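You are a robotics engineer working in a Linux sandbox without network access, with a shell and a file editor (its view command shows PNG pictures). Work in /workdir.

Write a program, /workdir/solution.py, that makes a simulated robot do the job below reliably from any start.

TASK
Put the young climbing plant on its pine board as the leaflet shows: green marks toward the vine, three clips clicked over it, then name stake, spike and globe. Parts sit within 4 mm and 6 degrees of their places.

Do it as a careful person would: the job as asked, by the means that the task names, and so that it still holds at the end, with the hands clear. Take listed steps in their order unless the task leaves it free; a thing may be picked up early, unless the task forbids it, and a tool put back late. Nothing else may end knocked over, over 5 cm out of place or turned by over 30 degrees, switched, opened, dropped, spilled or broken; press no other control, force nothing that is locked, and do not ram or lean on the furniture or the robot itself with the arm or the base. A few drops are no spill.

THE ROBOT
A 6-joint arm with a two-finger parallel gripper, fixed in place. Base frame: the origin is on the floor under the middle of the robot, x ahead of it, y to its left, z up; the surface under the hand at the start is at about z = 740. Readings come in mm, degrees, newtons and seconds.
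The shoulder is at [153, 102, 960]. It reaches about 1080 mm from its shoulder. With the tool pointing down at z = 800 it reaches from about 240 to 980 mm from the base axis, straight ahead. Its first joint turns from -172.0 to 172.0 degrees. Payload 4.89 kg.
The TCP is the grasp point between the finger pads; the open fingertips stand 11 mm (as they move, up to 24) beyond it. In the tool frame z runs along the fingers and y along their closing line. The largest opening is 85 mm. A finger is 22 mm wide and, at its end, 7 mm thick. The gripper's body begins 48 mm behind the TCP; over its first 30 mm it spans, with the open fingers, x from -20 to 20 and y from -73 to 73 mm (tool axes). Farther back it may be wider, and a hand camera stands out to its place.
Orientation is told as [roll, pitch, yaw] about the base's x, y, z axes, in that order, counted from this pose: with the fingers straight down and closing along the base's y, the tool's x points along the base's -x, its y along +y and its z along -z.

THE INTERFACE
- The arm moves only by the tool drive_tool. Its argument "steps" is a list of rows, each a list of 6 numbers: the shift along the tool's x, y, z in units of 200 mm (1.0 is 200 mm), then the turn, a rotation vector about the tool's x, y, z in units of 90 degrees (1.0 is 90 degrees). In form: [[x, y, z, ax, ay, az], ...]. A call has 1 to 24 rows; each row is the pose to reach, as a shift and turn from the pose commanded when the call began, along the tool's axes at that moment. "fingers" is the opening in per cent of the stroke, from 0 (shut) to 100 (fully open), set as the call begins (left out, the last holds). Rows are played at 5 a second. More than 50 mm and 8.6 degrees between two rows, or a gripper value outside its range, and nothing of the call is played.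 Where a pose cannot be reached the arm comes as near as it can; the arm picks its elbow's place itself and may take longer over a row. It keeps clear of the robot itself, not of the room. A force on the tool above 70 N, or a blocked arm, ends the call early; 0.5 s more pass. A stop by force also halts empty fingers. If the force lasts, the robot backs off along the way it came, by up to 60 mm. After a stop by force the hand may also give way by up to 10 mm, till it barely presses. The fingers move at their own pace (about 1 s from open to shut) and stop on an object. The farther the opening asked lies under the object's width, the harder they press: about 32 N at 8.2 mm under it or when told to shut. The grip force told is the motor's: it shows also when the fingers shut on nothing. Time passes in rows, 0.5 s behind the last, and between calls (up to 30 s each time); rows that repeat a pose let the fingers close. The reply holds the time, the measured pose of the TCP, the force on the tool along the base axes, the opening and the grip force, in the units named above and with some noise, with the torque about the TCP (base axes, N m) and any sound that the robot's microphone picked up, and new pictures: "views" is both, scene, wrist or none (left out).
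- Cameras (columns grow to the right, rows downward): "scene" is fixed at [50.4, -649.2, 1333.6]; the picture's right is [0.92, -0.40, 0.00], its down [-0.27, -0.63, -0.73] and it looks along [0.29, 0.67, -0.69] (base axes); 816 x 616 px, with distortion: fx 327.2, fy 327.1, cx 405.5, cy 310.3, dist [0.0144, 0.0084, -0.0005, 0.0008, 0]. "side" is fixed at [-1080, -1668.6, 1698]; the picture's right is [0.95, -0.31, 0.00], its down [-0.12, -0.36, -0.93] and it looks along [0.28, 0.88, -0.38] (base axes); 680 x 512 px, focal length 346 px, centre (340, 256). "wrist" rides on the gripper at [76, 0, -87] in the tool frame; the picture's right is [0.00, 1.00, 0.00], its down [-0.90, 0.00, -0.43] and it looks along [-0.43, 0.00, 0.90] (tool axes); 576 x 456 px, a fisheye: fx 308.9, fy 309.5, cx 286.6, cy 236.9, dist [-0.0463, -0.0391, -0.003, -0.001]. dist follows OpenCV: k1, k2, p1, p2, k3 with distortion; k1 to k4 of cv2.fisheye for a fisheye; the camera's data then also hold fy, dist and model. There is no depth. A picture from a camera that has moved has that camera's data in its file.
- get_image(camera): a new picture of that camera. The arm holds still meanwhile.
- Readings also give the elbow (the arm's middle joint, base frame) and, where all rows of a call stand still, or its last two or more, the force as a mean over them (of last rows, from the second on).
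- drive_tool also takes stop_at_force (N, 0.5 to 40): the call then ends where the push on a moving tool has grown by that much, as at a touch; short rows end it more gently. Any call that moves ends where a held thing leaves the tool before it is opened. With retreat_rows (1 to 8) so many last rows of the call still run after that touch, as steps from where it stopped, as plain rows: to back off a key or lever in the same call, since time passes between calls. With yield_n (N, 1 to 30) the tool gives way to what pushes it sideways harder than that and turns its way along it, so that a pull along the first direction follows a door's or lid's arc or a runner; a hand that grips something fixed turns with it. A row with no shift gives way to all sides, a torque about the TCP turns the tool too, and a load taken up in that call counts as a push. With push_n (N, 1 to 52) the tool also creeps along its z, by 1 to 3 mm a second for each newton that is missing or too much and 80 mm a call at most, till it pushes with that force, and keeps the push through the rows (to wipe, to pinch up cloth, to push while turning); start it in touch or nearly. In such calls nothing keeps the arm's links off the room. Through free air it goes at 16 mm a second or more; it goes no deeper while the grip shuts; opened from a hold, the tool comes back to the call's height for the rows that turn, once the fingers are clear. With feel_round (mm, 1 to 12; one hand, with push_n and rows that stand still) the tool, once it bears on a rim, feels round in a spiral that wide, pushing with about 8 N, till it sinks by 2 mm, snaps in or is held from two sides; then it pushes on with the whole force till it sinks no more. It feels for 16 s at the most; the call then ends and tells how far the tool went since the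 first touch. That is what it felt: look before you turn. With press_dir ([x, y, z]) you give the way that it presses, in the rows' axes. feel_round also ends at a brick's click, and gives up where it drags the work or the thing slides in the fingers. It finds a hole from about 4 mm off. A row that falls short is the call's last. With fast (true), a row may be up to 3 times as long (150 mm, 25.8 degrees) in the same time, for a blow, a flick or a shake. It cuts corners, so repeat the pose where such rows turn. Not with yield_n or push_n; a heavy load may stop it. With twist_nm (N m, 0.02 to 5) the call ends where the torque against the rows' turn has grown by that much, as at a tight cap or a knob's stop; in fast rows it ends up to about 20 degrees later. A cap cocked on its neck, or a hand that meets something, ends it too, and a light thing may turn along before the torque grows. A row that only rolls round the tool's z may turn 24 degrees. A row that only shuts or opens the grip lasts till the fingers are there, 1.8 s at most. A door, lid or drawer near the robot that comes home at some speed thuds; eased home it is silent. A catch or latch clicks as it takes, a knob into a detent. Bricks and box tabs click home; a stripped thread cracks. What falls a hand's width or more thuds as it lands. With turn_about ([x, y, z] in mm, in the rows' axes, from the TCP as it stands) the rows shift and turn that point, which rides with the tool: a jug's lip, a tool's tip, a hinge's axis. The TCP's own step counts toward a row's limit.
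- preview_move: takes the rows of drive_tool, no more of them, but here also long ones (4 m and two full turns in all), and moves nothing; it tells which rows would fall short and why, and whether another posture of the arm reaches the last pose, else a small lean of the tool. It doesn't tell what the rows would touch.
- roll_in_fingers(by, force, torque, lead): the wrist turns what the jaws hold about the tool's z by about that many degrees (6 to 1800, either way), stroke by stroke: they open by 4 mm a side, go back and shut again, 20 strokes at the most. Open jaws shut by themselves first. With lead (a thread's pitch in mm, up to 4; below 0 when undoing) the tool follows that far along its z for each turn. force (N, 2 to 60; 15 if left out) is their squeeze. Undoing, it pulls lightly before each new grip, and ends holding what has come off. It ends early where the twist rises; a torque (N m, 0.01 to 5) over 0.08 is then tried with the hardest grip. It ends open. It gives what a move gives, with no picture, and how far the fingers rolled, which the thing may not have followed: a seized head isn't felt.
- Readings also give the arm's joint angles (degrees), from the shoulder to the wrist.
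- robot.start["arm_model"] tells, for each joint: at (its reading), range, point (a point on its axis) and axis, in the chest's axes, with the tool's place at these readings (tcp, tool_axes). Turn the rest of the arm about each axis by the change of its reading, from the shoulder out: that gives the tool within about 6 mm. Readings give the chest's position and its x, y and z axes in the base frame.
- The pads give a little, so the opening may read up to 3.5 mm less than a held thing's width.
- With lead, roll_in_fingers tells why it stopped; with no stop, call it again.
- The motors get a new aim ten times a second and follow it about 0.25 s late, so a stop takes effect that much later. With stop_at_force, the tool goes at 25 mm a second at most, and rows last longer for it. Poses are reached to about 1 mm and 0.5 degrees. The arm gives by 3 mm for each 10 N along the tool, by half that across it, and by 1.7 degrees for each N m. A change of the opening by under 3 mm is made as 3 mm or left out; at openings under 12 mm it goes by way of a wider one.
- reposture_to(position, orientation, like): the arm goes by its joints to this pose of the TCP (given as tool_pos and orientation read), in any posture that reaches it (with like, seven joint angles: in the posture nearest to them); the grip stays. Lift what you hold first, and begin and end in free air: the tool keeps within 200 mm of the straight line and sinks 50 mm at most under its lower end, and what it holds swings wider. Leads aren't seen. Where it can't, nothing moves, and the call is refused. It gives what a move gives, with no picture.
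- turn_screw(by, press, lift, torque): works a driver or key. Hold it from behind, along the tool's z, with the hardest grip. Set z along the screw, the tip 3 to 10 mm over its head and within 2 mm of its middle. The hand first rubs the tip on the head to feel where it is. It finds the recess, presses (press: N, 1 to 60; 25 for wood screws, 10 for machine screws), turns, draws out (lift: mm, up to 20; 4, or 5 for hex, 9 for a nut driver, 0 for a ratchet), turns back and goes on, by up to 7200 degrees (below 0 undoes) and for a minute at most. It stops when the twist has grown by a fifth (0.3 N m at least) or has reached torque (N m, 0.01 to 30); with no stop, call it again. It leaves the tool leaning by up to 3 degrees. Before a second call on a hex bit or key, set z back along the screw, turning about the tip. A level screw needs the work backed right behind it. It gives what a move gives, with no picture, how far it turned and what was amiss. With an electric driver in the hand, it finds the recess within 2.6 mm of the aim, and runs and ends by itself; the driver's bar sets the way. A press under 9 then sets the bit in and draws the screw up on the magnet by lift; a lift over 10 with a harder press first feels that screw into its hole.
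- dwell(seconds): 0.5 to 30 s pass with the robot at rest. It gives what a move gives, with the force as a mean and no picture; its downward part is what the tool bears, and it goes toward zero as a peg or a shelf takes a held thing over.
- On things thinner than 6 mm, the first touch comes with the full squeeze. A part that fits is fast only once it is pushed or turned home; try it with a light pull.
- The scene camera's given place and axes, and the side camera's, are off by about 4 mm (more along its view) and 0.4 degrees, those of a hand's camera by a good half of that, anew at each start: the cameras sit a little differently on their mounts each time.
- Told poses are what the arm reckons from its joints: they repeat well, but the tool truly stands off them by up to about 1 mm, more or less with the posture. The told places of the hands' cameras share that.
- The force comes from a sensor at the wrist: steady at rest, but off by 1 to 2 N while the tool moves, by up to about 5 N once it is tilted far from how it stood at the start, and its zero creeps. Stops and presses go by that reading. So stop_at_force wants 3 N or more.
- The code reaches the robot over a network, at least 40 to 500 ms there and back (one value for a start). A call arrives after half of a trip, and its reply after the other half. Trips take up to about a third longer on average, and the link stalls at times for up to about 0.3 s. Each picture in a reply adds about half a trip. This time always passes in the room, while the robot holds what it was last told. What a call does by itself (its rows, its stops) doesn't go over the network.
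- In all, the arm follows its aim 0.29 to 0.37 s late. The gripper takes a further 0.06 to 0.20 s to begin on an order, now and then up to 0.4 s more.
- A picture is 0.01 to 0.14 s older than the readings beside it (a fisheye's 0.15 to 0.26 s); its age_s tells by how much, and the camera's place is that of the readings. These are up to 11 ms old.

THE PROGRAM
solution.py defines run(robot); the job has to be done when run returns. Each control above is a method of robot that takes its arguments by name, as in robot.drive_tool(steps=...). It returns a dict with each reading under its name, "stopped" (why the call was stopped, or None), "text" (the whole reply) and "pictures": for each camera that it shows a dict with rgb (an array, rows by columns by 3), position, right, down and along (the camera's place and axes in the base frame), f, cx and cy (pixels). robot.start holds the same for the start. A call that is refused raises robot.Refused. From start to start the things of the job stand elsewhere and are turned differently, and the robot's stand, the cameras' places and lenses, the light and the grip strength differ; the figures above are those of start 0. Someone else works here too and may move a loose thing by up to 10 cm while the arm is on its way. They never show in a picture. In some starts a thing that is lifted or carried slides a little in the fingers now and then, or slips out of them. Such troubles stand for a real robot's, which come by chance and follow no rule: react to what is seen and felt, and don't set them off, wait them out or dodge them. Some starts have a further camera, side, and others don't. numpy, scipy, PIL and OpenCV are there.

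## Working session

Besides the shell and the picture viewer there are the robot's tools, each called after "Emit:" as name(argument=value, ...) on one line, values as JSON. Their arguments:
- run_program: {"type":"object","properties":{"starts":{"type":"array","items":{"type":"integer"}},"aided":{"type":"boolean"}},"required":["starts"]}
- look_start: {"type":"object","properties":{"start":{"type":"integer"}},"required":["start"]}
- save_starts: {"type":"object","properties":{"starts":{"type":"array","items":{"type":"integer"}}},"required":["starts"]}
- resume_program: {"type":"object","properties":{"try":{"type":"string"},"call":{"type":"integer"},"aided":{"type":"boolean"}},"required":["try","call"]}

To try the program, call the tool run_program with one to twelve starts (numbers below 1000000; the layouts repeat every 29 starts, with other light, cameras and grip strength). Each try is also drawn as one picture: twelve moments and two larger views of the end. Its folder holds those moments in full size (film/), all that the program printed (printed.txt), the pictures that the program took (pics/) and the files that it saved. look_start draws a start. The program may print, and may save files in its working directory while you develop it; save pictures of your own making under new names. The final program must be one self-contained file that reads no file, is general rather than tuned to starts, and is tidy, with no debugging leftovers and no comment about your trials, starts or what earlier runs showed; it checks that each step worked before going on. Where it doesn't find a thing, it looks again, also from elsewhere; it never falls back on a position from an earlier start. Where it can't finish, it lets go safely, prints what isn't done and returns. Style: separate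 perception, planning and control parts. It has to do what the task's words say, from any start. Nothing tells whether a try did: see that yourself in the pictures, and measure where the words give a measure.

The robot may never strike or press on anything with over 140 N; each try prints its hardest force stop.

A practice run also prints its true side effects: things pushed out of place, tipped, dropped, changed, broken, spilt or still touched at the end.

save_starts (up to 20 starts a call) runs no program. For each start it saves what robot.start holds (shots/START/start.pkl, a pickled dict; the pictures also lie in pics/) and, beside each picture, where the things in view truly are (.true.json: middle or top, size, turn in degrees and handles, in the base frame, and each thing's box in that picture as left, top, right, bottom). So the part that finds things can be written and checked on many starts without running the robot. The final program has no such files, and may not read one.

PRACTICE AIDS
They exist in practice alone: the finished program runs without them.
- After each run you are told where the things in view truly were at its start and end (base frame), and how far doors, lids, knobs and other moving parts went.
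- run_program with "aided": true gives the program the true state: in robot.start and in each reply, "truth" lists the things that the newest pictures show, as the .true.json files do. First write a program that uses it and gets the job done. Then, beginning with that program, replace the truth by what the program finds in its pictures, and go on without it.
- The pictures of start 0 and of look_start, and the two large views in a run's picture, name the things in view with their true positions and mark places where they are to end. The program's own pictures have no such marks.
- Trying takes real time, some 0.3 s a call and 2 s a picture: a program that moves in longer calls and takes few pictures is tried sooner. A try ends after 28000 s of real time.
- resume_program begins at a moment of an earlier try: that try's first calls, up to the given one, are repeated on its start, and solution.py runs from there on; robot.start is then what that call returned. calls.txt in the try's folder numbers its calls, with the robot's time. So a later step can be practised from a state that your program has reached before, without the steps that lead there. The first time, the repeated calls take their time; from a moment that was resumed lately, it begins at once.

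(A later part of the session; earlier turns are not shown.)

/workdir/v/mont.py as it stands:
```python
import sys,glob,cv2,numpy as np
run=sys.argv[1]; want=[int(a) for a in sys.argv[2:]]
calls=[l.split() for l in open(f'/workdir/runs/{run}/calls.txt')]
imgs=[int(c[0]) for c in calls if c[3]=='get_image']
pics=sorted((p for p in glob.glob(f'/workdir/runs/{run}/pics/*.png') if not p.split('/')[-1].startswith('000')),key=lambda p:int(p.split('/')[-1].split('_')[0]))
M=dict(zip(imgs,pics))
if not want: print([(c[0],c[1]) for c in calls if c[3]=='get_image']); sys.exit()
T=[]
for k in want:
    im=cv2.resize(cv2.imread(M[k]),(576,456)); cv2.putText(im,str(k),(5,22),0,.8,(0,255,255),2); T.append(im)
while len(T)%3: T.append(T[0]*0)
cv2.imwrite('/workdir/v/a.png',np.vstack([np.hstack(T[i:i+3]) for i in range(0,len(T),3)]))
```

View /workdir/v/a.png

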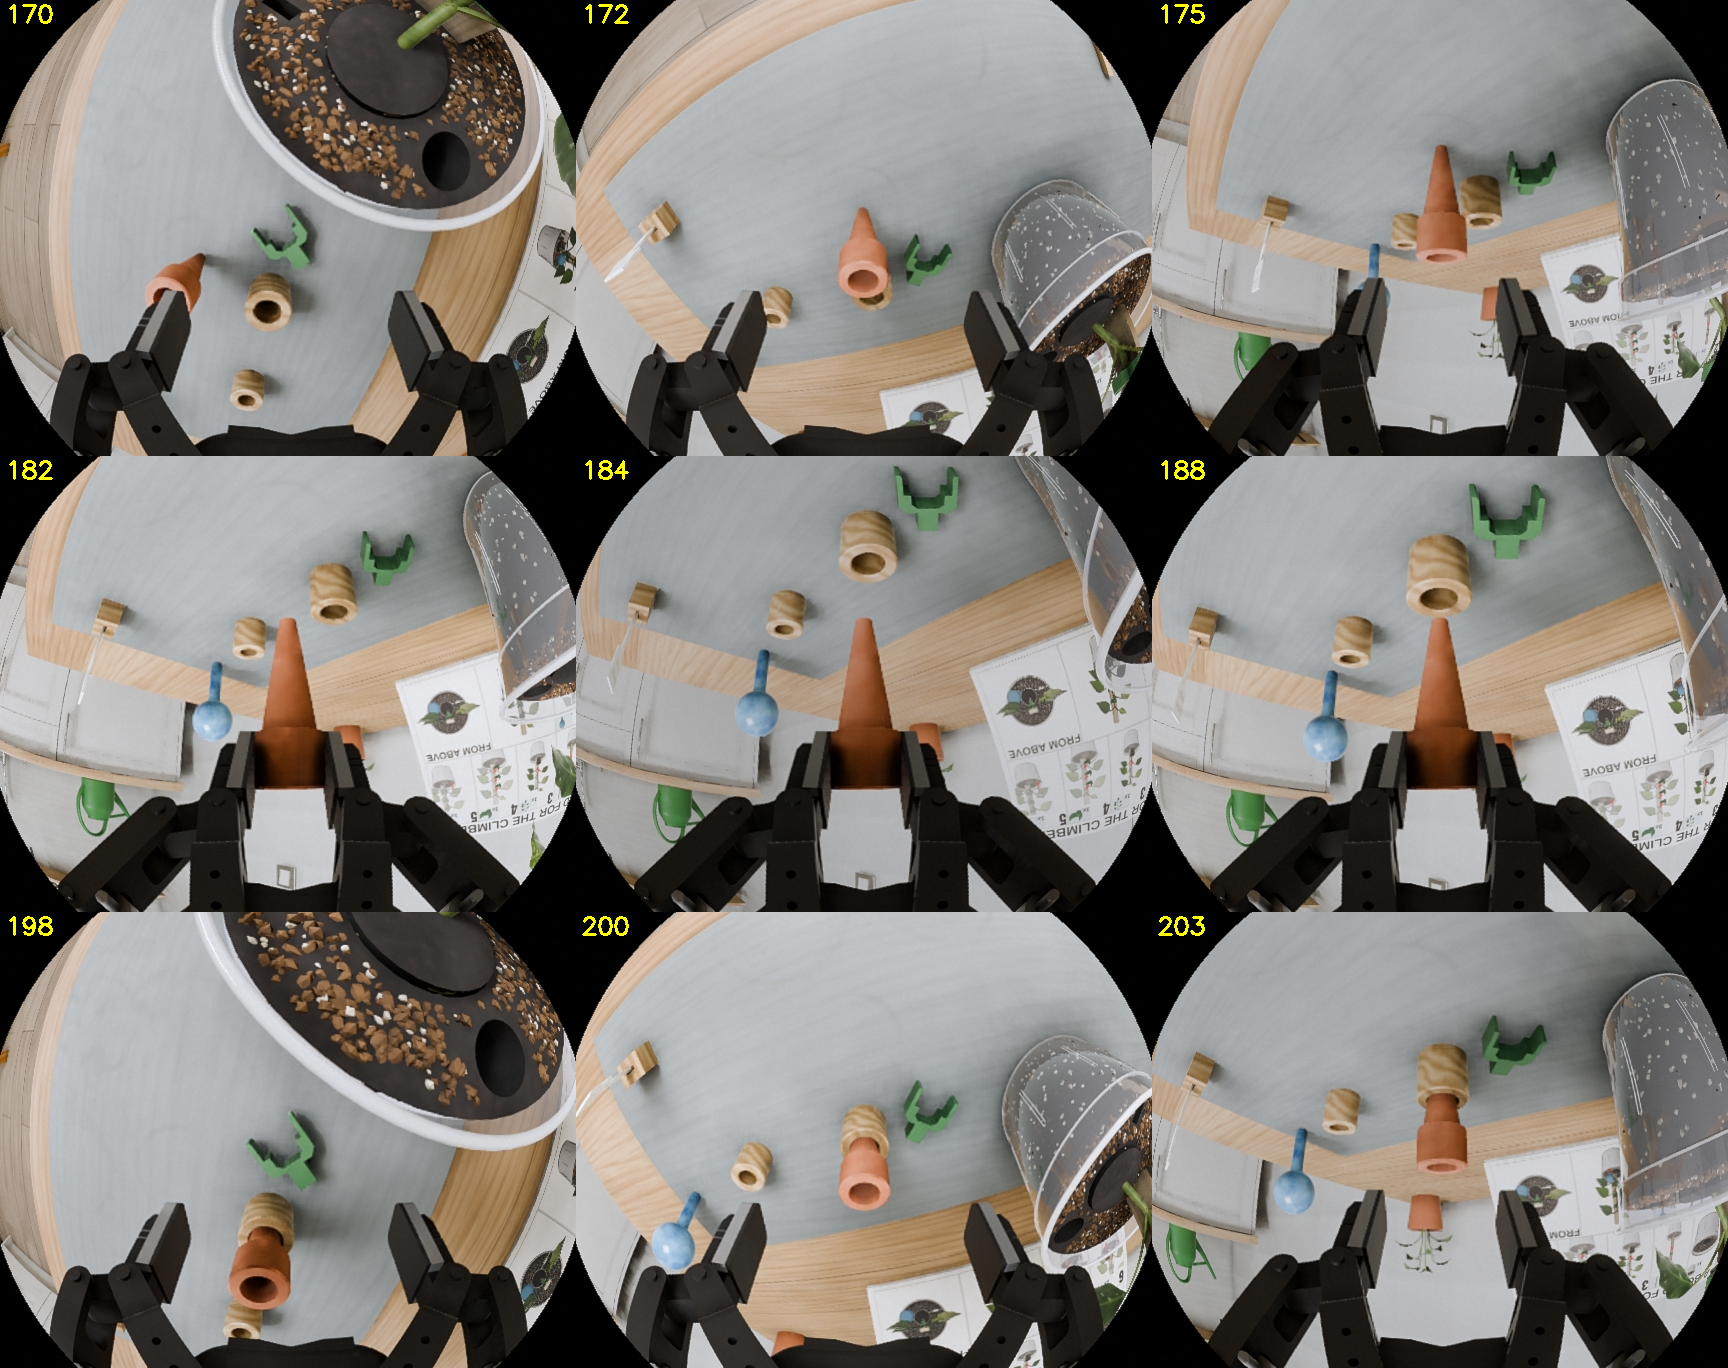

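```bash
cd /workdir && cat dev/log.py | cut -c1-220; grep -n "STEP\|clip" runs/107_start1023/printed.txt | cut -c1-170 | head -70
```

```text
# ---------------------------------------------------------------- development logging
import pickle, sys, time, base64, traceback
np.set_printoptions(precision=1, suppress=True, linewidth=200)
class D: calls=0; truth=None; meta={}; job=None; t=0; fmax=0
KEY={'pot':('nursery',(0,0,62.5)),'board':('pine',(0,0,200)),'plant':('climbing',(8,0,169)),'stake':('name',(0,0,44)),'spike':('spike',(0,0,39)),'globe':('globe',(0,0,48)),'clip':('clip',(0,0,0))}
def err(name,pose):
    k,c=KEY[kind_of(name)]; c=pose(c); T=[t for t in D.truth or [] if k in t['name']]
    if not T: return f'at{c.round(0)}'
    t=min(T,key=lambda t:np.linalg.norm(c-t['centre'])); e=c-t['centre']; kind=kind_of(name)
    yaw=wrap(pose.yaw-90-t['yaw']); tl=pose.tilt
    if kind=='board' and pose.tilt>45: yaw=wrap(bearing(pose.R[:,2])-90-t['yaw'])
    if kind in('board','clip'): tl=90-tl
    return f'e{e} y{(yaw+90)%180-90 if kind not in ROUND else 0:.1f} t{tl:.0f}/{t["tilt"]}'
def where(n=4,skip=2):
    f=sys._getframe(skip); out=[]
    while f:
        if f.f_code.co_name not in('w','<genexpr>','attempt','work','run','_run','play','picture','look','<module>') and 'solution' in f.f_code.co_filename: out.append(f.f_code.co_name)
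        f=f.f_back
    return '<'.join(out[:n])
def L(*a): print(f'[{D.calls} {D.t:.0f}s]',*a,flush=True)
class Spy:
    def __init__(s,r): s.r=r; s.start=r.start; s.Refused=r.Refused
    def __getattr__(s,name):
        def w(**k):
            r=getattr(s.r,name)(**k); D.calls+=1; D.t=r.get('time_s',D.t)
            if name=='get_image' and k['camera']=='scene': L('SCENE',[(t['centre'],t['tilt']) for t in r.get('truth') or [] if 'climb' in t['name']])
            elif name=='get_image':
                D.truth=r.get('truth'); j=D.job; rep={**j.arm.reply,**r}
                D.meta[D.calls]=dict(tool_pos=rep['tool_pos'],orientation=rep['orientation'],grip=rep['grip_width'],truth=D.truth,where=where(),state=state(j))
                pickle.dump(D.meta,open('meta.pkl','wb'))
            else:
                heard=[l[:260] for l in r['text'].splitlines() if l.startswith(('heard','out of reach'))]; heard+=[r['joint angles']] if any('out of' in h for h in heard) and 'joint angles' in r else []; F=np.array(r['fo
                if r['stopped'] or heard or 'stop_at_force' in k or ('fingers' in k and len(k.get('steps',()))==4) or np.linalg.norm(F-D.f0)>3.5:
                    L(' move',where(3),'F',F,'w',r['grip_width'],'g',r['grasp_force'],'p',r['tool_pos'],(r['stopped'] or '')[:70 if 'as much as' in (r['stopped'] or '') else 400],*heard)
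                D.f0=F
            return r
        return w
D.f0=np.zeros(3)
def pk(P): return None if P is None else (P.p,P.R)
def up(x): return None if x is None else Pose(*x)
def state(j):
    s=j.scene; return dict(mat=pk(s.mat),leaflet=pk(s.leaflet),poses={k:pk(v) for k,v in s.poses.items()},potted=list(s.potted),held=s.held,hold=pk(s.hold),mount=pk(j.lens.mount),cast=j.lens.cast,done=list(j.done),hub=j.
def spy(cls,name,report):
    old=getattr(cls,name)
    def w(s,*a,**k):
        r=old(s,*a,**k); report(s,r,*a,**k); return r
    setattr(cls,name,w)
_fit=fit_shape
def fit_shape(*a,**k):
    r=_fit(*a,**k); D.best=max(getattr(D,'best',(0,0)),(round(r.shares[-1],2),int(r.counts[-1]))); return r
def last():
    b=getattr(D,'best',0); D.best=(0,0); return f'{b[0]}/{b[1]}' if b else ''
spy(Scene,'track',lambda s,r,name,*a,**k:L('track',name,'ok' if r else 'NO',last(),err(name,s.poses[name]),where(2,3)))
spy(Scene,'find',lambda s,r,name,*a,**k:L('find',name,'ok' if r else 'NO',last(),err(name,s.poses[name]) if r else '',where(2,3)))
spy(Scene,'find_fallen',lambda s,r,name,*a,**k:L('FALLEN',name,'ok' if r else 'NO',last(),f'{s.shares[name]:.2f} '+err(name,s.poses[name])+f' up{s.poses[name].R[2].round(2).tolist()}' if r else '',where(2,3)))
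def _weighed(s,r,v):
    d=D.hold.inverse()@s.hold; L('weigh',s.held,last(),err(s.held,v.tool@s.hold),'d',np.r_[d.p,vec_of(d.R)],where(2,3))
spy(Scene,'weigh',_weighed)
spy(Scene,'lifted',lambda s,r,n,h,t:setattr(D,'hold',h))
spy(Job,'sits',lambda s,r,name,*a:L('SITS',name,r,np.array(misfit(name,s.scene.poses)) if name in s.scene.poses else ''))
spy(Job,'find_bench',lambda s,r:L('mount',s.lens.mount.p,vec_of(s.lens.mount.R).round(2).tolist(),'leaflet',s.scene.leaflet and s.scene.mat.local(s.scene.leaflet.p),'mat',s.scene.mat.p,round(s.scene.mat.yaw,1)))
_pick=Handler.pick
def pick(s,name,views,options):
    st,g,r=options[0]; G=GRASPS[kind_of(name)]; L('PICK',name,G.index(g) if g in G else f's{SHIFTING_GRASPS[kind_of(name)].index(g)}' if g in SHIFTING_GRASPS.get(kind_of(name),[]) else f'sr{last_resort_grasps(kind_of(nam
Handler.pick=pick
_attempt=Job.attempt
def attempt(s,label,*a):
    if label in s.done or ORDER and label not in ['look','pot']+ORDER: return
    D.meta['step '+label]=state(s); L('=====',label,f'cpu {time.process_time():.0f}')
    try: _attempt(s,label,*a)
    except Trouble:
        if not GOON or label in ('look','pot','board'): raise
        L('STEP FAILED',label); s.stand_clear()
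Job.attempt=attempt
_init=Job.__init__
def init(s,robot):
    st=STATE and pickle.loads(base64.b64decode(STATE))
    if st: robot.start={**robot.start,'chest position':st['hub'],'arm_model':{'point':[np.zeros(3)]},'pictures':{'wrist':dict(position=Z,right=X,down=Y,along=Z)}}
    _init(s,robot); D.job=s
    if st:
        c=s.scene; c.mat=up(st['mat']); c.leaflet=up(st.get('leaflet')); c.poses={k:up(v) for k,v in st['poses'].items()}; c.potted=st['potted']; c.shares={k:1.0 for k in PARTS}; c.held=st['held']; c.hold=D.hold=up(st['h
        s.lens.mount=up(st['mount']); s.lens.cast=st['cast']; s.done=st['done']; s.arm.aim=up(st['aim']); s.arm.empty_under=st['hw']; D.calls=st['calls']
Job.__init__=init
_run=run
def run(robot):
    try: _run(Spy(robot))
    except Exception: traceback.print_exc(file=sys.stdout)
    pickle.dump(D.meta,open('meta.pkl','wb')); L('END',f'cpu {time.process_time():.0f}'); print(' '*1900)
STATE=None; GOON=False; ORDER=None; DROPS={}
_play=Arm.play
_lma=leaves_move_along
def leaves_move_along(*a):
    r=_lma(*a); L('HANGS',r); return r
def play(s,poses,step=49.0,**k):
    k['step']=step
    j=D.job; name=j.scene.held; caller=sys._getframe(1).f_code.co_name; above=sys._getframe(2).f_code.co_name
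    spec=DROPS.get(name) and DROPS[name][0]
    if spec=='r': spec=DROPS[name][0]=float(np.random.default_rng(int(abs(s.robot.start['tool_pos'][0])*10)+PARTS.index(name)).choice([0,0,.2,.4,.6,.8,1]))
    if spec is not None and spec!=[] and s.empty_under is not None and (spec==0 and (caller,above)==('line','pick') or spec>0 and (caller,above)==('travel','seat')):
        DROPS[name].pop(0); n=len(poses) if spec==0 else max(1,round(spec*len(poses))); _play(s,poses[:n],**k); L('FORCED DROP',name,s.aim.p)
        e,s.empty_under=s.empty_under,None; _play(s,[s.aim]*3,fingers=min(100,(s.opening+16)/.85)); s.empty_under=None; raise Dropped('forced')
    return _play(s,poses,**k)
Arm.play=play

5:[11 17s] find clip 1 ok 0.88/76 e[-4.3 -5.5  0.2] y0.5 t90/90 find_bench
6:[11 17s] find clip 2 ok 0.96/66 e[-4.3 -3.  -0.2] y-0.7 t90/90 find_bench
7:[11 17s] find clip 3 ok 0.9/61 e[-3.7 -4.3  0.3] y0.4 t90/90 find_bench
11:[13 39s] track clip 1 ok 0.75/43 e[-2.4 -1.7 -0.1] y-1.6 t90/90 follow<look_at
18:[19 58s] track clip 1 ok 0.8/82 e[ 0.6 -3.6 -0.1] y-0.5 t90/90 follow<turn_pot
27:[31 88s] track clip 2 ok 0.81/86 e[-1.3 -0.2 -0.1] y-0.2 t90/90 follow<look_at
28:[31 88s] track clip 1 ok 0.97/144 e[-0.9 -1.5 -0.2] y-0.5 t90/90 look_closely<locate
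29:[31 88s] PICK clip 1 s14 tilt 0 room 27
31:[35 98s] track clip 1 ok 0.84/194 e[-0.1 -1.5 -2.2] y-0.4 t90/90 pick<pick
34:[42 108s] weigh clip 1 0.99/30 e[-0.6 -0.8 -2.4] y-0.2 t90/90 d [ 0.7 -0.  -0.1  0.1  0.7 -0.2] pick<pick
35:[45 116s] weigh clip 1 1.0/31 e[ 0.8 -0.5 -2.8] y0.3 t90/90 d [ 0.7 -0.  -0.1  0.1  0.7 -0.2] put_down<set_aside
39:[53 130s] track clip 2 ok 0.94/150 e[-1.7 -0.3  0. ] y-0.3 t90/90 look_closely<locate
40:[53 130s] PICK clip 2 s3 tilt 0 room 13
42:[56 134s] track clip 2 ok 0.87/126 e[-1.7 -0.4 -0.2] y-0.0 t90/90 pick<pick
45:[63 144s] weigh clip 2 0.98/161 e[-1.7 -0.6  0.5] y0.3 t88/90 d [-0.2  0.1  0.6 -0.2  1.  -0.1] pick<pick
46:[66 152s] weigh clip 2 0.99/159 e[ 0.6 -0.6  0.1] y-0.5 t89/92 d [-0.2  0.1  0.6 -0.2  1.  -0.1] put_down<set_aside
51:[74 168s] track clip 3 ok 0.87/152 e[ 0.2 -2.3 -5.3] y0.1 t89/90 follow<look_at
55:[78 179s] track clip 3 ok 0.93/173 e[ 0.5 -2.9  0. ] y0.4 t89/90 follow<pick
56:[78 179s] track clip 1 ok 0.89/99 e[ 4.3 -5.1 -0.1] y0.2 t90/90 follow<pick
90:[125 258s] ===== clip 1 cpu 52
92:[128 267s] track clip 1 ok 0.94/153 e[-0.3  0.7 -0.2] y0.2 t90/90 look_closely<locate
93:[128 267s] PICK clip 1 0 tilt 0 room 20
95:[131 274s] track clip 1 ok 0.95/131 e[-0.1  0.3 -1. ] y0.5 t90/90 pick<pick
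98:[138 285s] weigh clip 1 0/0 e[-0.3 -0.2 -0.6] y0.6 t90/90 d [-0.   0.   0.1  0.   0.   0. ] pick<pick
99:[140 290s] weigh clip 1 0/0 e[-0.2 -0.8 -0.8] y0.6 t89/90 d [ 0.   0.  -0.3  0.   0.6  0. ] insert<seat
102:[144 293s] weigh clip 1 0/0 e[-0.2 -1.1 -0.7] y0.6 t89/91 d [ 0.   0.  -0.1  0.   0.3  0. ] insert<seat
113:[156 309s] weigh clip 1 0/0 e[-0.5 -1.1 -0.9] y0.5 t88/90 d [-0.   0.  -0.8  0.   1.5  0. ] is_home<insert
119:[159 313s] track clip 1 ok 0.93/78 e[ 0.1 -1.2 -1.4] y-2.4 t87/89 sits<seat
120:[159 313s] SITS clip 1 True [4.8 3. ]
123:[162 324s] track clip 1 ok 0.79/97 e[ 0.5 -1.1 -0.9] y0.4 t88/89 click<fit_clip
129:[170 349s] ===== clip 2 cpu 60
131:[173 361s] track clip 2 ok 0.89/153 e[-1.3 -0.9 -0.5] y-0.7 t90/90 look_closely<locate
132:[173 361s] PICK clip 2 0 tilt 0 room 20
135:[176 368s] track clip 2 ok 0.95/134 e[-1.2 -1.1 -0.7] y-0.5 t90/90 pick<pick
138:[183 378s] weigh clip 2 0/0 e[-2.2 -1.5 -0.5] y-0.2 t89/90 d [0.  0.  0.6 0.  0.  0. ] pick<pick
139:[185 382s] weigh clip 2 0/0 e[ 0.  -2.6 -0.6] y0.0 t88/89 d [0.  0.  0.4 0.  0.3 0. ] insert<seat
142:[189 386s] weigh clip 2 0/0 e[ 0.4 -2.3 -0.8] y-0.4 t89/90 d [0.  0.  0.4 0.  0.3 0. ] insert<seat
152:[200 400s] weigh clip 2 0/0 e[ 0.7 -1.8 -0.1] y-0.5 t89/89 d [0.  0.  0.2 0.  0.6 0. ] is_home<insert
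158:[203 404s] track clip 2 ok 0.9/78 e[-0.5  0.9 -1.9] y0.5 t89/90 sits<seat
159:[203 404s] SITS clip 2 True [1.4 0.8]
160:[206 419s]  move travel<click<fit_clip F [ 0.5 -3.1  0.4] w 64.0 g 0.1 p [672.8, -7.0, 992.2] 
163:[207 419s] track clip 2 ok 0.78/142 e[ 2.3 -1.1  0.1] y-0.0 t90/90 click<fit_clip
169:[216 444s] ===== clip 3 cpu 69
172:[219 452s] track clip 3 ok 0.97/138 e[-1.7 -1.3 -0.3] y-0.2 t90/90 look_closely<locate
173:[219 452s] PICK clip 3 s3 tilt 0 room 18
175:[222 456s] track clip 3 ok 0.98/127 e[-1.7 -1.4 -0.8] y0.1 t90/90 pick<pick
178:[229 467s] weigh clip 3 0.95/156 e[-1.9 -0.8  0.5] y0.3 t89/90 d [-0.9  0.   1.  -0.1  1.8 -0.1] pick<pick
179:[232 475s] weigh clip 3 0.98/155 e[ 1.1 -0.1  0.3] y0.2 t90/91 d [-0.9  0.   1.  -0.1  1.8 -0.1] put_down<set_aside
183:[240 490s] track clip 3 ok 0.93/155 e[-0.9  0.4 -0.2] y0.1 t90/90 look_closely<locate
184:[240 490s] PICK clip 3 0 tilt 0 room 20
186:[243 497s] track clip 3 ok 0.95/138 e[-0.5 -0.2 -1.3] y0.7 t90/90 pick<pick
189:[250 507s] weigh clip 3 0/0 e[-0.5 -1.1 -0.7] y-0.2 t90/90 d [0.  0.  0.2 0.  0.  0. ] pick<pick
190:[252 511s] weigh clip 3 0/0 e[-0.4 -1.2 -0.5] y-0.1 t90/90 d [0.  0.  0.2 0.  0.  0. ] insert<seat
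193:[256 515s] weigh clip 3 0/0 e[ 0.1 -0.5 -0.4] y-0.2 t90/90 d [0.  0.  0.2 0.  0.  0. ] insert<seat
204:[268 531s] weigh clip 3 0/0 e[-0.3 -0.8 -1. ] y-0.4 t89/89 d [0.  0.  0.2 0.  0.  0. ] is_home<insert
210:[271 535s] track clip 3 ok 0.96/72 e[-0.7 -1.4 -1.7] y-0.0 t88/90 sits<seat
211:[271 535s] SITS clip 3 True [1.1 1.7]
214:[274 545s] track clip 3 ok 0.92/93 e[ 0.6 -2.2 -0.5] y-0.3 t90/90 click<fit_clip
```

```bash
cd /workdir && cat src/45_world.py; cat src/20_parts.py | sed -n 1,165p
```

```text
# ======================================================================================
# Planning: obstacles and paths
# ======================================================================================

STAND = (Blob(box_points((-95, -215, 780), (135, 120, 780), 25.0), 22.0)
         .joined(Blob(spaced([(-88, -177, 800), (-88, -177, 1540)], 25.0), 32.0))
         .joined(Blob(box_points((-60, -230, 1530), (20, -150, 1530), 40.0), 70.0)))
BLIND_FLOOR = 1110.0
UNSEEN_FLOORS = {"plant": BLIND_FLOOR, "board": BLIND_FLOOR, "pot": 890.0, "globe": 855.0, "spike": 840.0}


class Planner:
    """Knows the obstacles, measures the room round the arm and finds paths."""

    FAR = 60.0

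    def __init__(self, kinematics):
        self.kin = kinematics
        self.things = {"stand": STAND}
        self.floor = BLIND_FLOOR
        self.mat, self.leaflet = None, None
        self.load = None
        self.random = np.random.default_rng(0)

    def learn(self, scene):
        """Takes its obstacles and its load from the scene; keeps high while a tall part is unaccounted for."""
        self.mat, self.leaflet = scene.mat, scene.leaflet
        self.things = {name: BLOBS[kind_of(name)].placed(pose) for name, pose in scene.poses.items()}
        self.things["stand"] = STAND
        if scene.mat is not None:
            self.things.update({f"holder {k}": blob.placed(scene.mat) for k, blob in enumerate(HOLDER_BLOBS)})
        self.load = scene.held and BLOBS[kind_of(scene.held)].placed(scene.hold)
        known = set(scene.poses) | {scene.held}
        self.floor = max([MAT_TOP] + [floor for name, floor in UNSEEN_FLOORS.items() if name not in known])

    def supposing(self, load=None, **things):
        """A planner with another load, and with things added or, where given as None, taken away."""
        other = copy.copy(self)
        other.load = load
        other.things = {name: blob for name, blob in {**self.things, **things}.items() if blob is not None}
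        return other

    def room(self, pose, opening, ignore=(), q=None, plenty=FAR):
        """The least gap, up to `plenty`, between arm, hand or load and the rest; hand and load may touch what is ignored."""
        q = self.kin.joints(pose) if q is None else q
        if q is None:
            return -math.inf
        hand, links = Hand.at(opening), self.kin.links(q)
        corners = pose(hand.corners)
        load = self.load and self.load.placed(pose)
        least = min(self._room_from_self(links, corners, load, plenty),
                    (links.ends[2:, :, 2].min(axis=1) - links.radii[2:]).min() - self.floor,
                    self._room_from_back(links.ends[2:].reshape(-1, 3)) - 50,
                    self._room_from_back(np.vstack([corners, load.points]) if load else corners))
        if "floor" not in ignore:
            lowest = np.vstack([pose(hand.tips), load.points]) if load else pose(hand.tips)
            least = min(least, corners[len(hand.pad_corners):, 2].min() - self.floor, self._height(lowest))
            if "pot" in self.things and "pot" not in ignore:
                x, y, z = self.things["pot"].frame.local(lowest).T
                least = min(least, z[np.hypot(x, y) < POT_RADIUS - 12].min(initial=math.inf) - SOIL)
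        middle = pose((15, 0, -70))
        centres = np.array([thing.centre for thing in self.things.values()])
        reaches = np.array([thing.reach for thing in self.things.values()])
        from_arm = links.gaps(centres)[:, 1:].min(axis=1) - reaches
        from_hand = np.linalg.norm(centres - middle, axis=1) - reaches - 115
        from_load = np.linalg.norm(centres - load.centre, axis=1) - reaches - load.reach if load else reaches + self.FAR
        for (name, thing), *bounds in zip(self.things.items(), from_arm, from_hand, from_load):
            if bounds[0] < least:
                least = thing.least(lambda points: links.gaps(points)[:, 1:].min(axis=1), least)
            if bounds[1] < least and name not in ignore:
                least = thing.least(lambda points: hand.distance(pose.local(points)), least)
            if bounds[2] < least and name not in ignore:
                least = load.least(thing.distance, least)
        return least

    def _height(self, points):
        """How far the lowest of some points is above the mat, or above the bench beside it."""
        if self.floor > MAT_TOP or points[:, 2].min() > MAT_TOP + self.FAR:
            return points[:, 2].min() - self.floor
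        local = self.mat.local(points)
        return (local[:, 2] + np.clip((np.abs(local[:, :2]) - MAT_HALF).max(axis=1) - 2, 0, MAT_THICK)).min()

    def _room_from_back(self, points):
        """The gap to the leaflet, which may stand anywhere behind the mat till it is seen, and to the wall and its shelf."""
        if self.mat is None:
            return math.inf
        depth, side, height = (self.leaflet or self.mat @ Pose((185, 0, -MAT_THICK))).local(points).T
        beside = np.abs(side) - (235 if self.leaflet else math.inf)
        leaflet = np.max([0.58 * height - 0.81 * depth - 3, height - 285, beside], axis=0)
        depth, _, height = self.mat.local(points).T
        return min(leaflet.min(), np.maximum(250 - depth, 700 - height).min(), 410 - depth.max())

    @staticmethod
    def _room_from_self(links, corners, load, plenty):
        """The gap from hand, wrist and load to the base and the long links."""
        wrist = links.gaps(links.ends[4:6].reshape(-1, 3))
        gaps = [links.gaps(corners)[:, :3].min(), wrist[:, :2].min() - 46, wrist[-1, 2] - 59]
        if load:
            gaps.append(load.least(lambda points: links.gaps(points)[:, :5].min(axis=1), plenty))
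        return min(min(gaps) + 10, plenty)

    def room_along(self, poses, opening, ignore=(), enough=-math.inf):
        """The least room on straight lines through the poses; gives up once it is under `enough`."""
        least = self.FAR
        for a, b in zip(poses, poses[1:]):
            for pose in [a] + a.steps_to(b, 6):
                least = self.room(pose, opening, ignore, plenty=least)
                if least < enough:
                    return least
        return least

    def path(self, start, goal, opening, margin=22.0):
        """Poses from start to goal that keep clear of everything, each with its room, or None."""
        qa, qb = self.kin.joints(start, give=20), self.kin.joints(goal)
        if qa is None or qb is None:
            return None
        ends = [(start, self.room(start, opening, q=qa)), (goal, self.room(goal, opening))]

        def clear(q):
            pose = self.kin.pose(q)
            wanted = min([margin] + [0.8 * room - 1 + 0.1 * np.linalg.norm(pose.p - end.p) for end, room in ends])
            return pose.R[2, 2] < 0.3 and self.room(pose, opening, q=q, plenty=wanted) >= wanted

        def free(a, b):
            count = self._steps(a, b, 14.0)
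            order = sorted(range(1, count + 1), key=lambda k: -(k & -k))
            return all(clear(a + (b - a) * k / count) for k in order)

        corners = [qa, qb] if free(qa, qb) else self._detour(qa, qb, clear, free)
        if corners is None:
            return None
        dense = []
        for a, b in zip(corners, corners[1:]):
            count = self._steps(a, b, 5.0)
            dense += [a + (b - a) * k / count for k in range(1, count + 1)]
        return self._paced(start, dense, opening)

    def _steps(self, a, b, length):
        sweep = np.abs(b - a) @ (13.0, 12.0, 9.0, 5.0, 4.5, 2.0)
        shift, turn = self.kin.pose(a).gap_to(self.kin.pose(b))
        return max(1, math.ceil(max(0.35 * sweep, shift + 2.5 * turn) / length))

    def _detour(self, qa, qb, clear, free):
        """Grows a tree from each end till they meet, then cuts corners."""
        trees = [[(qa, None)], [(qb, None)]]
        weights = np.array([3.0, 3.0, 2.0, 1.0, 1.0, 0.5])

        def trace(tree, index):
            return [] if index is None else trace(tree, tree[index][1]) + [tree[index][0]]

        for attempt in range(1500):
            spread = np.array([12.0, 14.0, 16.0, 20.0, 20.0, 20.0]) * (0.4 + attempt / 250)
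            side = attempt % 2
            share = self.random.random() ** 2
            q = qa + (qb - qa) * (1 - share if side else share) + spread * self.random.normal(size=6)
            if np.any(q < self.kin.LOW) or np.any(q > self.kin.HIGH) or not clear(q):
                continue
            links = []
            for tree in trees:
                nearest = sorted(range(len(tree)), key=lambda k: np.linalg.norm((tree[k][0] - q) * weights))
                links.append(next((k for k in nearest[:2] if free(tree[k][0], q)), None))
            if None not in links:
                corners = trace(trees[0], links[0]) + [q] + trace(trees[1], links[1])[::-1]
                return self._shortened(corners, free)
            for tree, link in zip(trees, links):
                if link is not None:
                    tree.append((q, link))
        return None

    @staticmethod
    def _shortened(corners, free):
        for _ in range(3):
            k = 1
            while k < len(corners) - 1:
                before, after = corners[k - 1], corners[k + 1]
                pulled = 0.6 * corners[k] + 0.2 * (before + after)
                if free(before, after):
                    del corners[k]
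                    continue
                if free(before, pulled) and free(pulled, after):
                    corners[k] = pulled
                k += 1
        return corners

    def _paced(self, start, dense, opening):
        """Thins a dense path out to rows: long ones in the open, short ones near things."""
        rows, last, previous, pace = [], start, None, 1.0
        for k, q in enumerate(dense):
            pose = self.kin.pose(q)
            if k % 3 == 0:
                pace = max(self.room(pose, opening, q=q, plenty=45) / 45, 0.3)
            shift, turn = last.gap_to(pose)
            if previous is not None and (shift > 45 * pace or turn > 8 * pace):
                rows.append(previous)
                last = previous
            previous = pose
        return rows + [previous]


# ======================================================================================
# The kit: shapes of its parts, and where each belongs
# ======================================================================================
# Mat: origin in the middle of its top, x away from the robot; it carries wooden holders.
# Pot: origin under its middle, x from the round hole toward the board's slot.
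# Board: origin at its tip, z toward its top, green marks on the -x face.
# Plant: origin under the root plug, the vine on the +x side.
# Clip: origin in its middle, the tab on the -x side, the arms toward +x.
# Stake, spike, globe: origin at the tip, z up; the stake's plate faces -x.

MAT_TOP, MAT_THICK, MAT_HALF = 749.0, 9.0, (160.0, 420.0)
POT_RIM, POT_RADIUS, SOIL = 125.0, 77.0, 109.0
NOTCHES = (145.0, 215.0, 285.0)
BOARD_IN_POT = Pose((30, 0, 30))
PLANT_IN_POT = Pose((-16, 0, 62))
STAKE_IN_POT = Pose((-30, 47.2, 75))
SPIKE_IN_POT = Pose((-28.6, -47.2, 55))
GLOBE_IN_SPIKE = Pose((0, 0, 40))
STAKE_IN_HOLDER = Pose((-91, -350, 4))
CLIP_HOME = -13.0
CLIPS = ("clip 1", "clip 2", "clip 3")
ROUND = ("spike", "globe")
PARTS = ("pot", "board", "plant") + CLIPS + ("stake",) + ROUND

VINE = [(10, 0, 50), (24.5, 0, 70), (35, 0, 84), (36.3, 0, 104), (36.3, 0, 200), (36, 0, 285)]
STALKS = [[(30, 0, 80), (31, 10, 91), (33, 22, 104), (34, 34, 114), (36, 48, 125)],
          [(36, 0, 218), (36, 10, 226), (35, 21, 235), (33, 32, 240), (33, 44, 244)],
          [(36, 0, 285), (34, 6, 297), (32, 13, 305), (31, 21, 312)],
          [(30, 0, 80), (31, -10, 91), (32, -20, 101), (36, -30, 109), (41, -41, 116)],
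          [(36, 0, 148), (35, -10, 158), (34, -21, 170), (33, -32, 179), (34, -49, 190)],
          [(36, 0, 285), (35, -8, 291), (34, -18, 299), (33, -27, 304), (32, -40, 308)]]
# Each leaf: base, tip, reach of its upper half, reach of its lower half, bow of its midrib.
LEAVES = [[(36, 48, 127), (21, 119.2, 79.1), (-4.1, 17.1, 21.9), (-28.7, -13, -17), (3, 0.4, 3.2)],
          [(33, 44, 244), (19, 127, 181), (-6, 20, 25), (-31.5, -16, -17.5), (2, 0, 6)],
          [(30.5, 21.5, 312.5), (22, 67.5, 335), (-1, -6.5, 13.5), (-15, 3.5, -11.5), (0, -4.5, 0)],
          [(41, -40, 117.5), (38.7, -108.8, 78.9), (-2.6, -14.1, 21.8), (-21.4, 8.2, -14.9), (2.8, -1, 5.1)],
          [(34.5, -49.5, 191), (23, -128, 140), (-6, -13, 26), (-31, 15, -22), (2.5, 0, 5)],
          [(32, -40, 308), (20, -117, 260), (-2, -14.5, 26.5), (-28, 15.5, -18), (0, 0, 4.5)]]


def kind_of(name):
    return name.split()[0]


def parent_of(name):
    """What a part is put into."""
    return "board" if name in CLIPS else "spike" if name == "globe" else "pot"


def seat_of(name, poses):
    """Where a part belongs, given the pot and what is in it so far."""
    pot = poses["pot"]
    if name in CLIPS:
        return poses["board"] @ Pose((CLIP_HOME, 0, NOTCHES[CLIPS.index(name)]))
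    if name in ROUND:
        seat = Pose(poses["spike"](GLOBE_IN_SPIKE.p) if name == "globe" else pot(SPIKE_IN_POT.p), pot.R)
        return seat @ Pose(R=rot_z(-21))
    return pot @ {"board": BOARD_IN_POT, "plant": PLANT_IN_POT, "stake": STAKE_IN_POT}[name]


def misfit(name, poses):
    """How far a part is from its place, and by how much it is turned."""
    error = seat_of(name, poses).inverse() @ poses[name]
    return float(np.linalg.norm(error.p)), error.tilt if name in ROUND else Pose().gap_to(error)[1]


def leaf_lines(leaf, count=11):
    """The midrib and the two edges of a leaf."""
    base, tip, upper, lower, bow = np.array(leaf, float)
    s = np.linspace(0, 1, count)[:, None]
    width = np.abs(np.sin(np.pi * s ** 0.8)) ** 0.9
    midrib = base + s * (tip - base) + 4 * s * (1 - s) * bow
    return midrib, midrib + width * upper, midrib + width * lower


def leaf_points(leaf):
    midrib, upper, lower = leaf_lines(leaf, 19)
    return np.vstack([spaced(rib, 6.0) for rib in zip(upper, midrib, lower)])


def board_pieces():
    levels = [(0, 7), (16, 15)]
    for notch in NOTCHES:
        levels += [(notch - 8.75, 15), (notch - 8.75, 13), (notch + 8.75, 13), (notch + 8.75, 15)]
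    levels += [(400, 15)]
    pieces = []
    for low, high in zip(levels, levels[1:]):
        if high[0] > low[0]:
            cuts = spaced([low, high], 32.0)
            pieces += [extruded([(-u, a), (u, a), (v, b), (-v, b)], -6, 6, 0) for (a, u), (b, v) in zip(cuts, cuts[1:])]
    return pieces


def clip_pieces():
    half = [[(-7, 6), (-7, 12), (-2.5, 16.6), (-0.5, 16.6), (-0.5, 9.3), (-3.5, 6)],
            [(-0.5, 9.3), (-0.5, 16.6), (6.3, 16.6), (6.3, 9.3)],
            [(6.3, 13.3), (6.3, 16.6), (21, 16.6), (21, 13.3)]]
    outlines = [[(-21, -6), (-21, 6), (-3.5, 6), (-3.5, -6)]] + half + [np.array(outline) * (1, -1) for outline in half]
    return [extruded(outline, -7, 7) for outline in outlines]


def leaf_pieces(leaf):
    midrib, upper, lower = leaf_lines(leaf, 7)
    return [np.vstack([midrib, edge, midrib + (0.3, 0, 0.3)]) for edge in (upper, lower)]


def pot_walls():
    profile = [(75, 0, SOIL), (76, 0, SOIL), (72.5, 0, POT_RIM - 2), (72.5, 0, POT_RIM), (POT_RADIUS, 0, POT_RIM)]
    ribs = [np.array(profile) @ rot_z(yaw).T for yaw in range(0, 361, 15)]
    return [turned([(60, 0), (72, SOIL)])] + [np.vstack(pair) for pair in zip(ribs, ribs[1:])]


def patch(x, y, half_x, half_y, z, height=0.05):
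    """A flat rectangle, such as the mouth of a slot, or a block."""
    return extruded([(x + u * half_x, y + v * half_y) for u in (-1, 1) for v in (-1, 1)], z, z + height)


def disc(x, y, radius, z):
    return turned([(radius, z), (radius, z + 0.05)], 24 + int(radius) // 2) + (x, y, 0)


def coloured(colour, pieces):
    return [(colour, piece) for piece in pieces]


PLUG = turned([(20, 0), (25.8, 51)], 36)
BALL = turned([(24 * math.sin(a), 72 - 24 * math.cos(a)) for a in np.radians(np.arange(7.5, 180, 15))])
MARKS = [extruded([(u * 12, notch + v * 5.75) for u in (-1, 1) for v in (-1, 1)], -6.05, -6, 0)
         for notch in NOTCHES]
HOLES = [patch(30.1, 0, 6.7, 15.7, SOIL), disc(-16.1, 0, 26.5, SOIL),
         patch(-30, 47.2, 3.75, 7.75, SOIL), disc(-28.6, -47.2, 12.65, SOIL)]
HOLDERS = [patch(-110, 90, 24, 6, 0, 12), patch(-110, 330, 24, 6, 0, 12), patch(-91, -350, 12, 17, 0, 22),
           turned([(31.5, 0), (31.5, 20)]) + (31, 251, 0), turned([(17, 0), (17, 34)]) + (40, -190, 0),
           turned([(14.5, 0), (14.5, 30)]) + (40, -291, 0)]
PIECES = {
    "holders": coloured("wood", HOLDERS),
    "open pads": coloured("dark", [patch(0, side * 43.6, 11, 0.72, -24.9, 37) for side in (-1, 1)]),
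    "leaflet": [("print", extruded([(-8, 0), (3, 0), (210, 290), (204, 290)], -228, 228, 1))],
    "mat": [("grey", patch(0, 0, *MAT_HALF, -0.05))],
    "pot": coloured("hole", HOLES) + [("soil", disc(0, 0, 73.5, SOIL))] + coloured("wall", pot_walls()),
    "board": coloured("pale", board_pieces()) + coloured("green", MARKS),
    "plant": ([("dark", PLUG)] + coloured("green", [rod(a, b, 2.8) for a, b in zip(VINE, VINE[1:])])
              + coloured("leaf", [piece for leaf in LEAVES for piece in leaf_pieces(leaf)])),
    "clip": coloured("green", clip_pieces()),
    "stake": coloured("pale", [extruded([(-2, 0), (2, 0), (6, 5), (6, 60), (-6, 60), (-6, 5)], -1, 1, 0),
                               extruded([(-23, 60), (23, 60), (23, 88), (-23, 88)], -1, 1, 0)]),
    "spike": coloured("clay", [turned([(3.5, 0), (4.3, 2), (11.5, 56)]),
                               turned([(14, 55.5), (15, 57), (15, 77), (14, 78)])]),
    "globe": coloured("blue", [turned([(4.5, 0), (6.5, 3), (6.7, 50)]), BALL]),
}
# From close by, the outlines of the two lowest leaves tell best how the plant is turned.
PIECES["leafy plant"] = [("foliage" if material == "leaf" and corners[:, 2].min() < 100 else material, corners)
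                         for material, corners in PIECES["plant"]]

BLOBS = {name: Blob(skin([piece for _, piece in PIECES[name]], 4.5), 0.5) for name in ("clip", "stake", "spike", "globe")}
BLOBS["stake"] = Blob(BLOBS["stake"].points * (0, 1, 1), 1.0)
BLOBS["board"] = Blob(skin(board_pieces(), 7.0), 1.0)
BLOBS["pot"] = (Blob(turned(np.linspace((60, 0), (72, SOIL), 12), 44), 1.0)
                .joined(Blob(turned([(74, POT_RIM - 9), (75, POT_RIM - 2)], 80), 2.0)))
FOLIAGE = (Blob(np.vstack([spaced(stalk, 4.0) for stalk in STALKS]), 2.0)
           .joined(Blob(np.vstack([leaf_points(leaf) for leaf in LEAVES]), 0.0)))
BLOBS["plant"] = Blob(skin([PLUG], 7.0), 0.5).joined(Blob(spaced(VINE, 4.0), 3.2)).joined(FOLIAGE)
HOLDER_BLOBS = [Blob(skin([holder], 6.0), 1.0) for holder in HOLDERS]
```

```bash
cd /workdir && python3 v/mont.py 106_start1023 11 15 27 29 31 35 37 39 42 44 47 49
```

```text
(no output)
```

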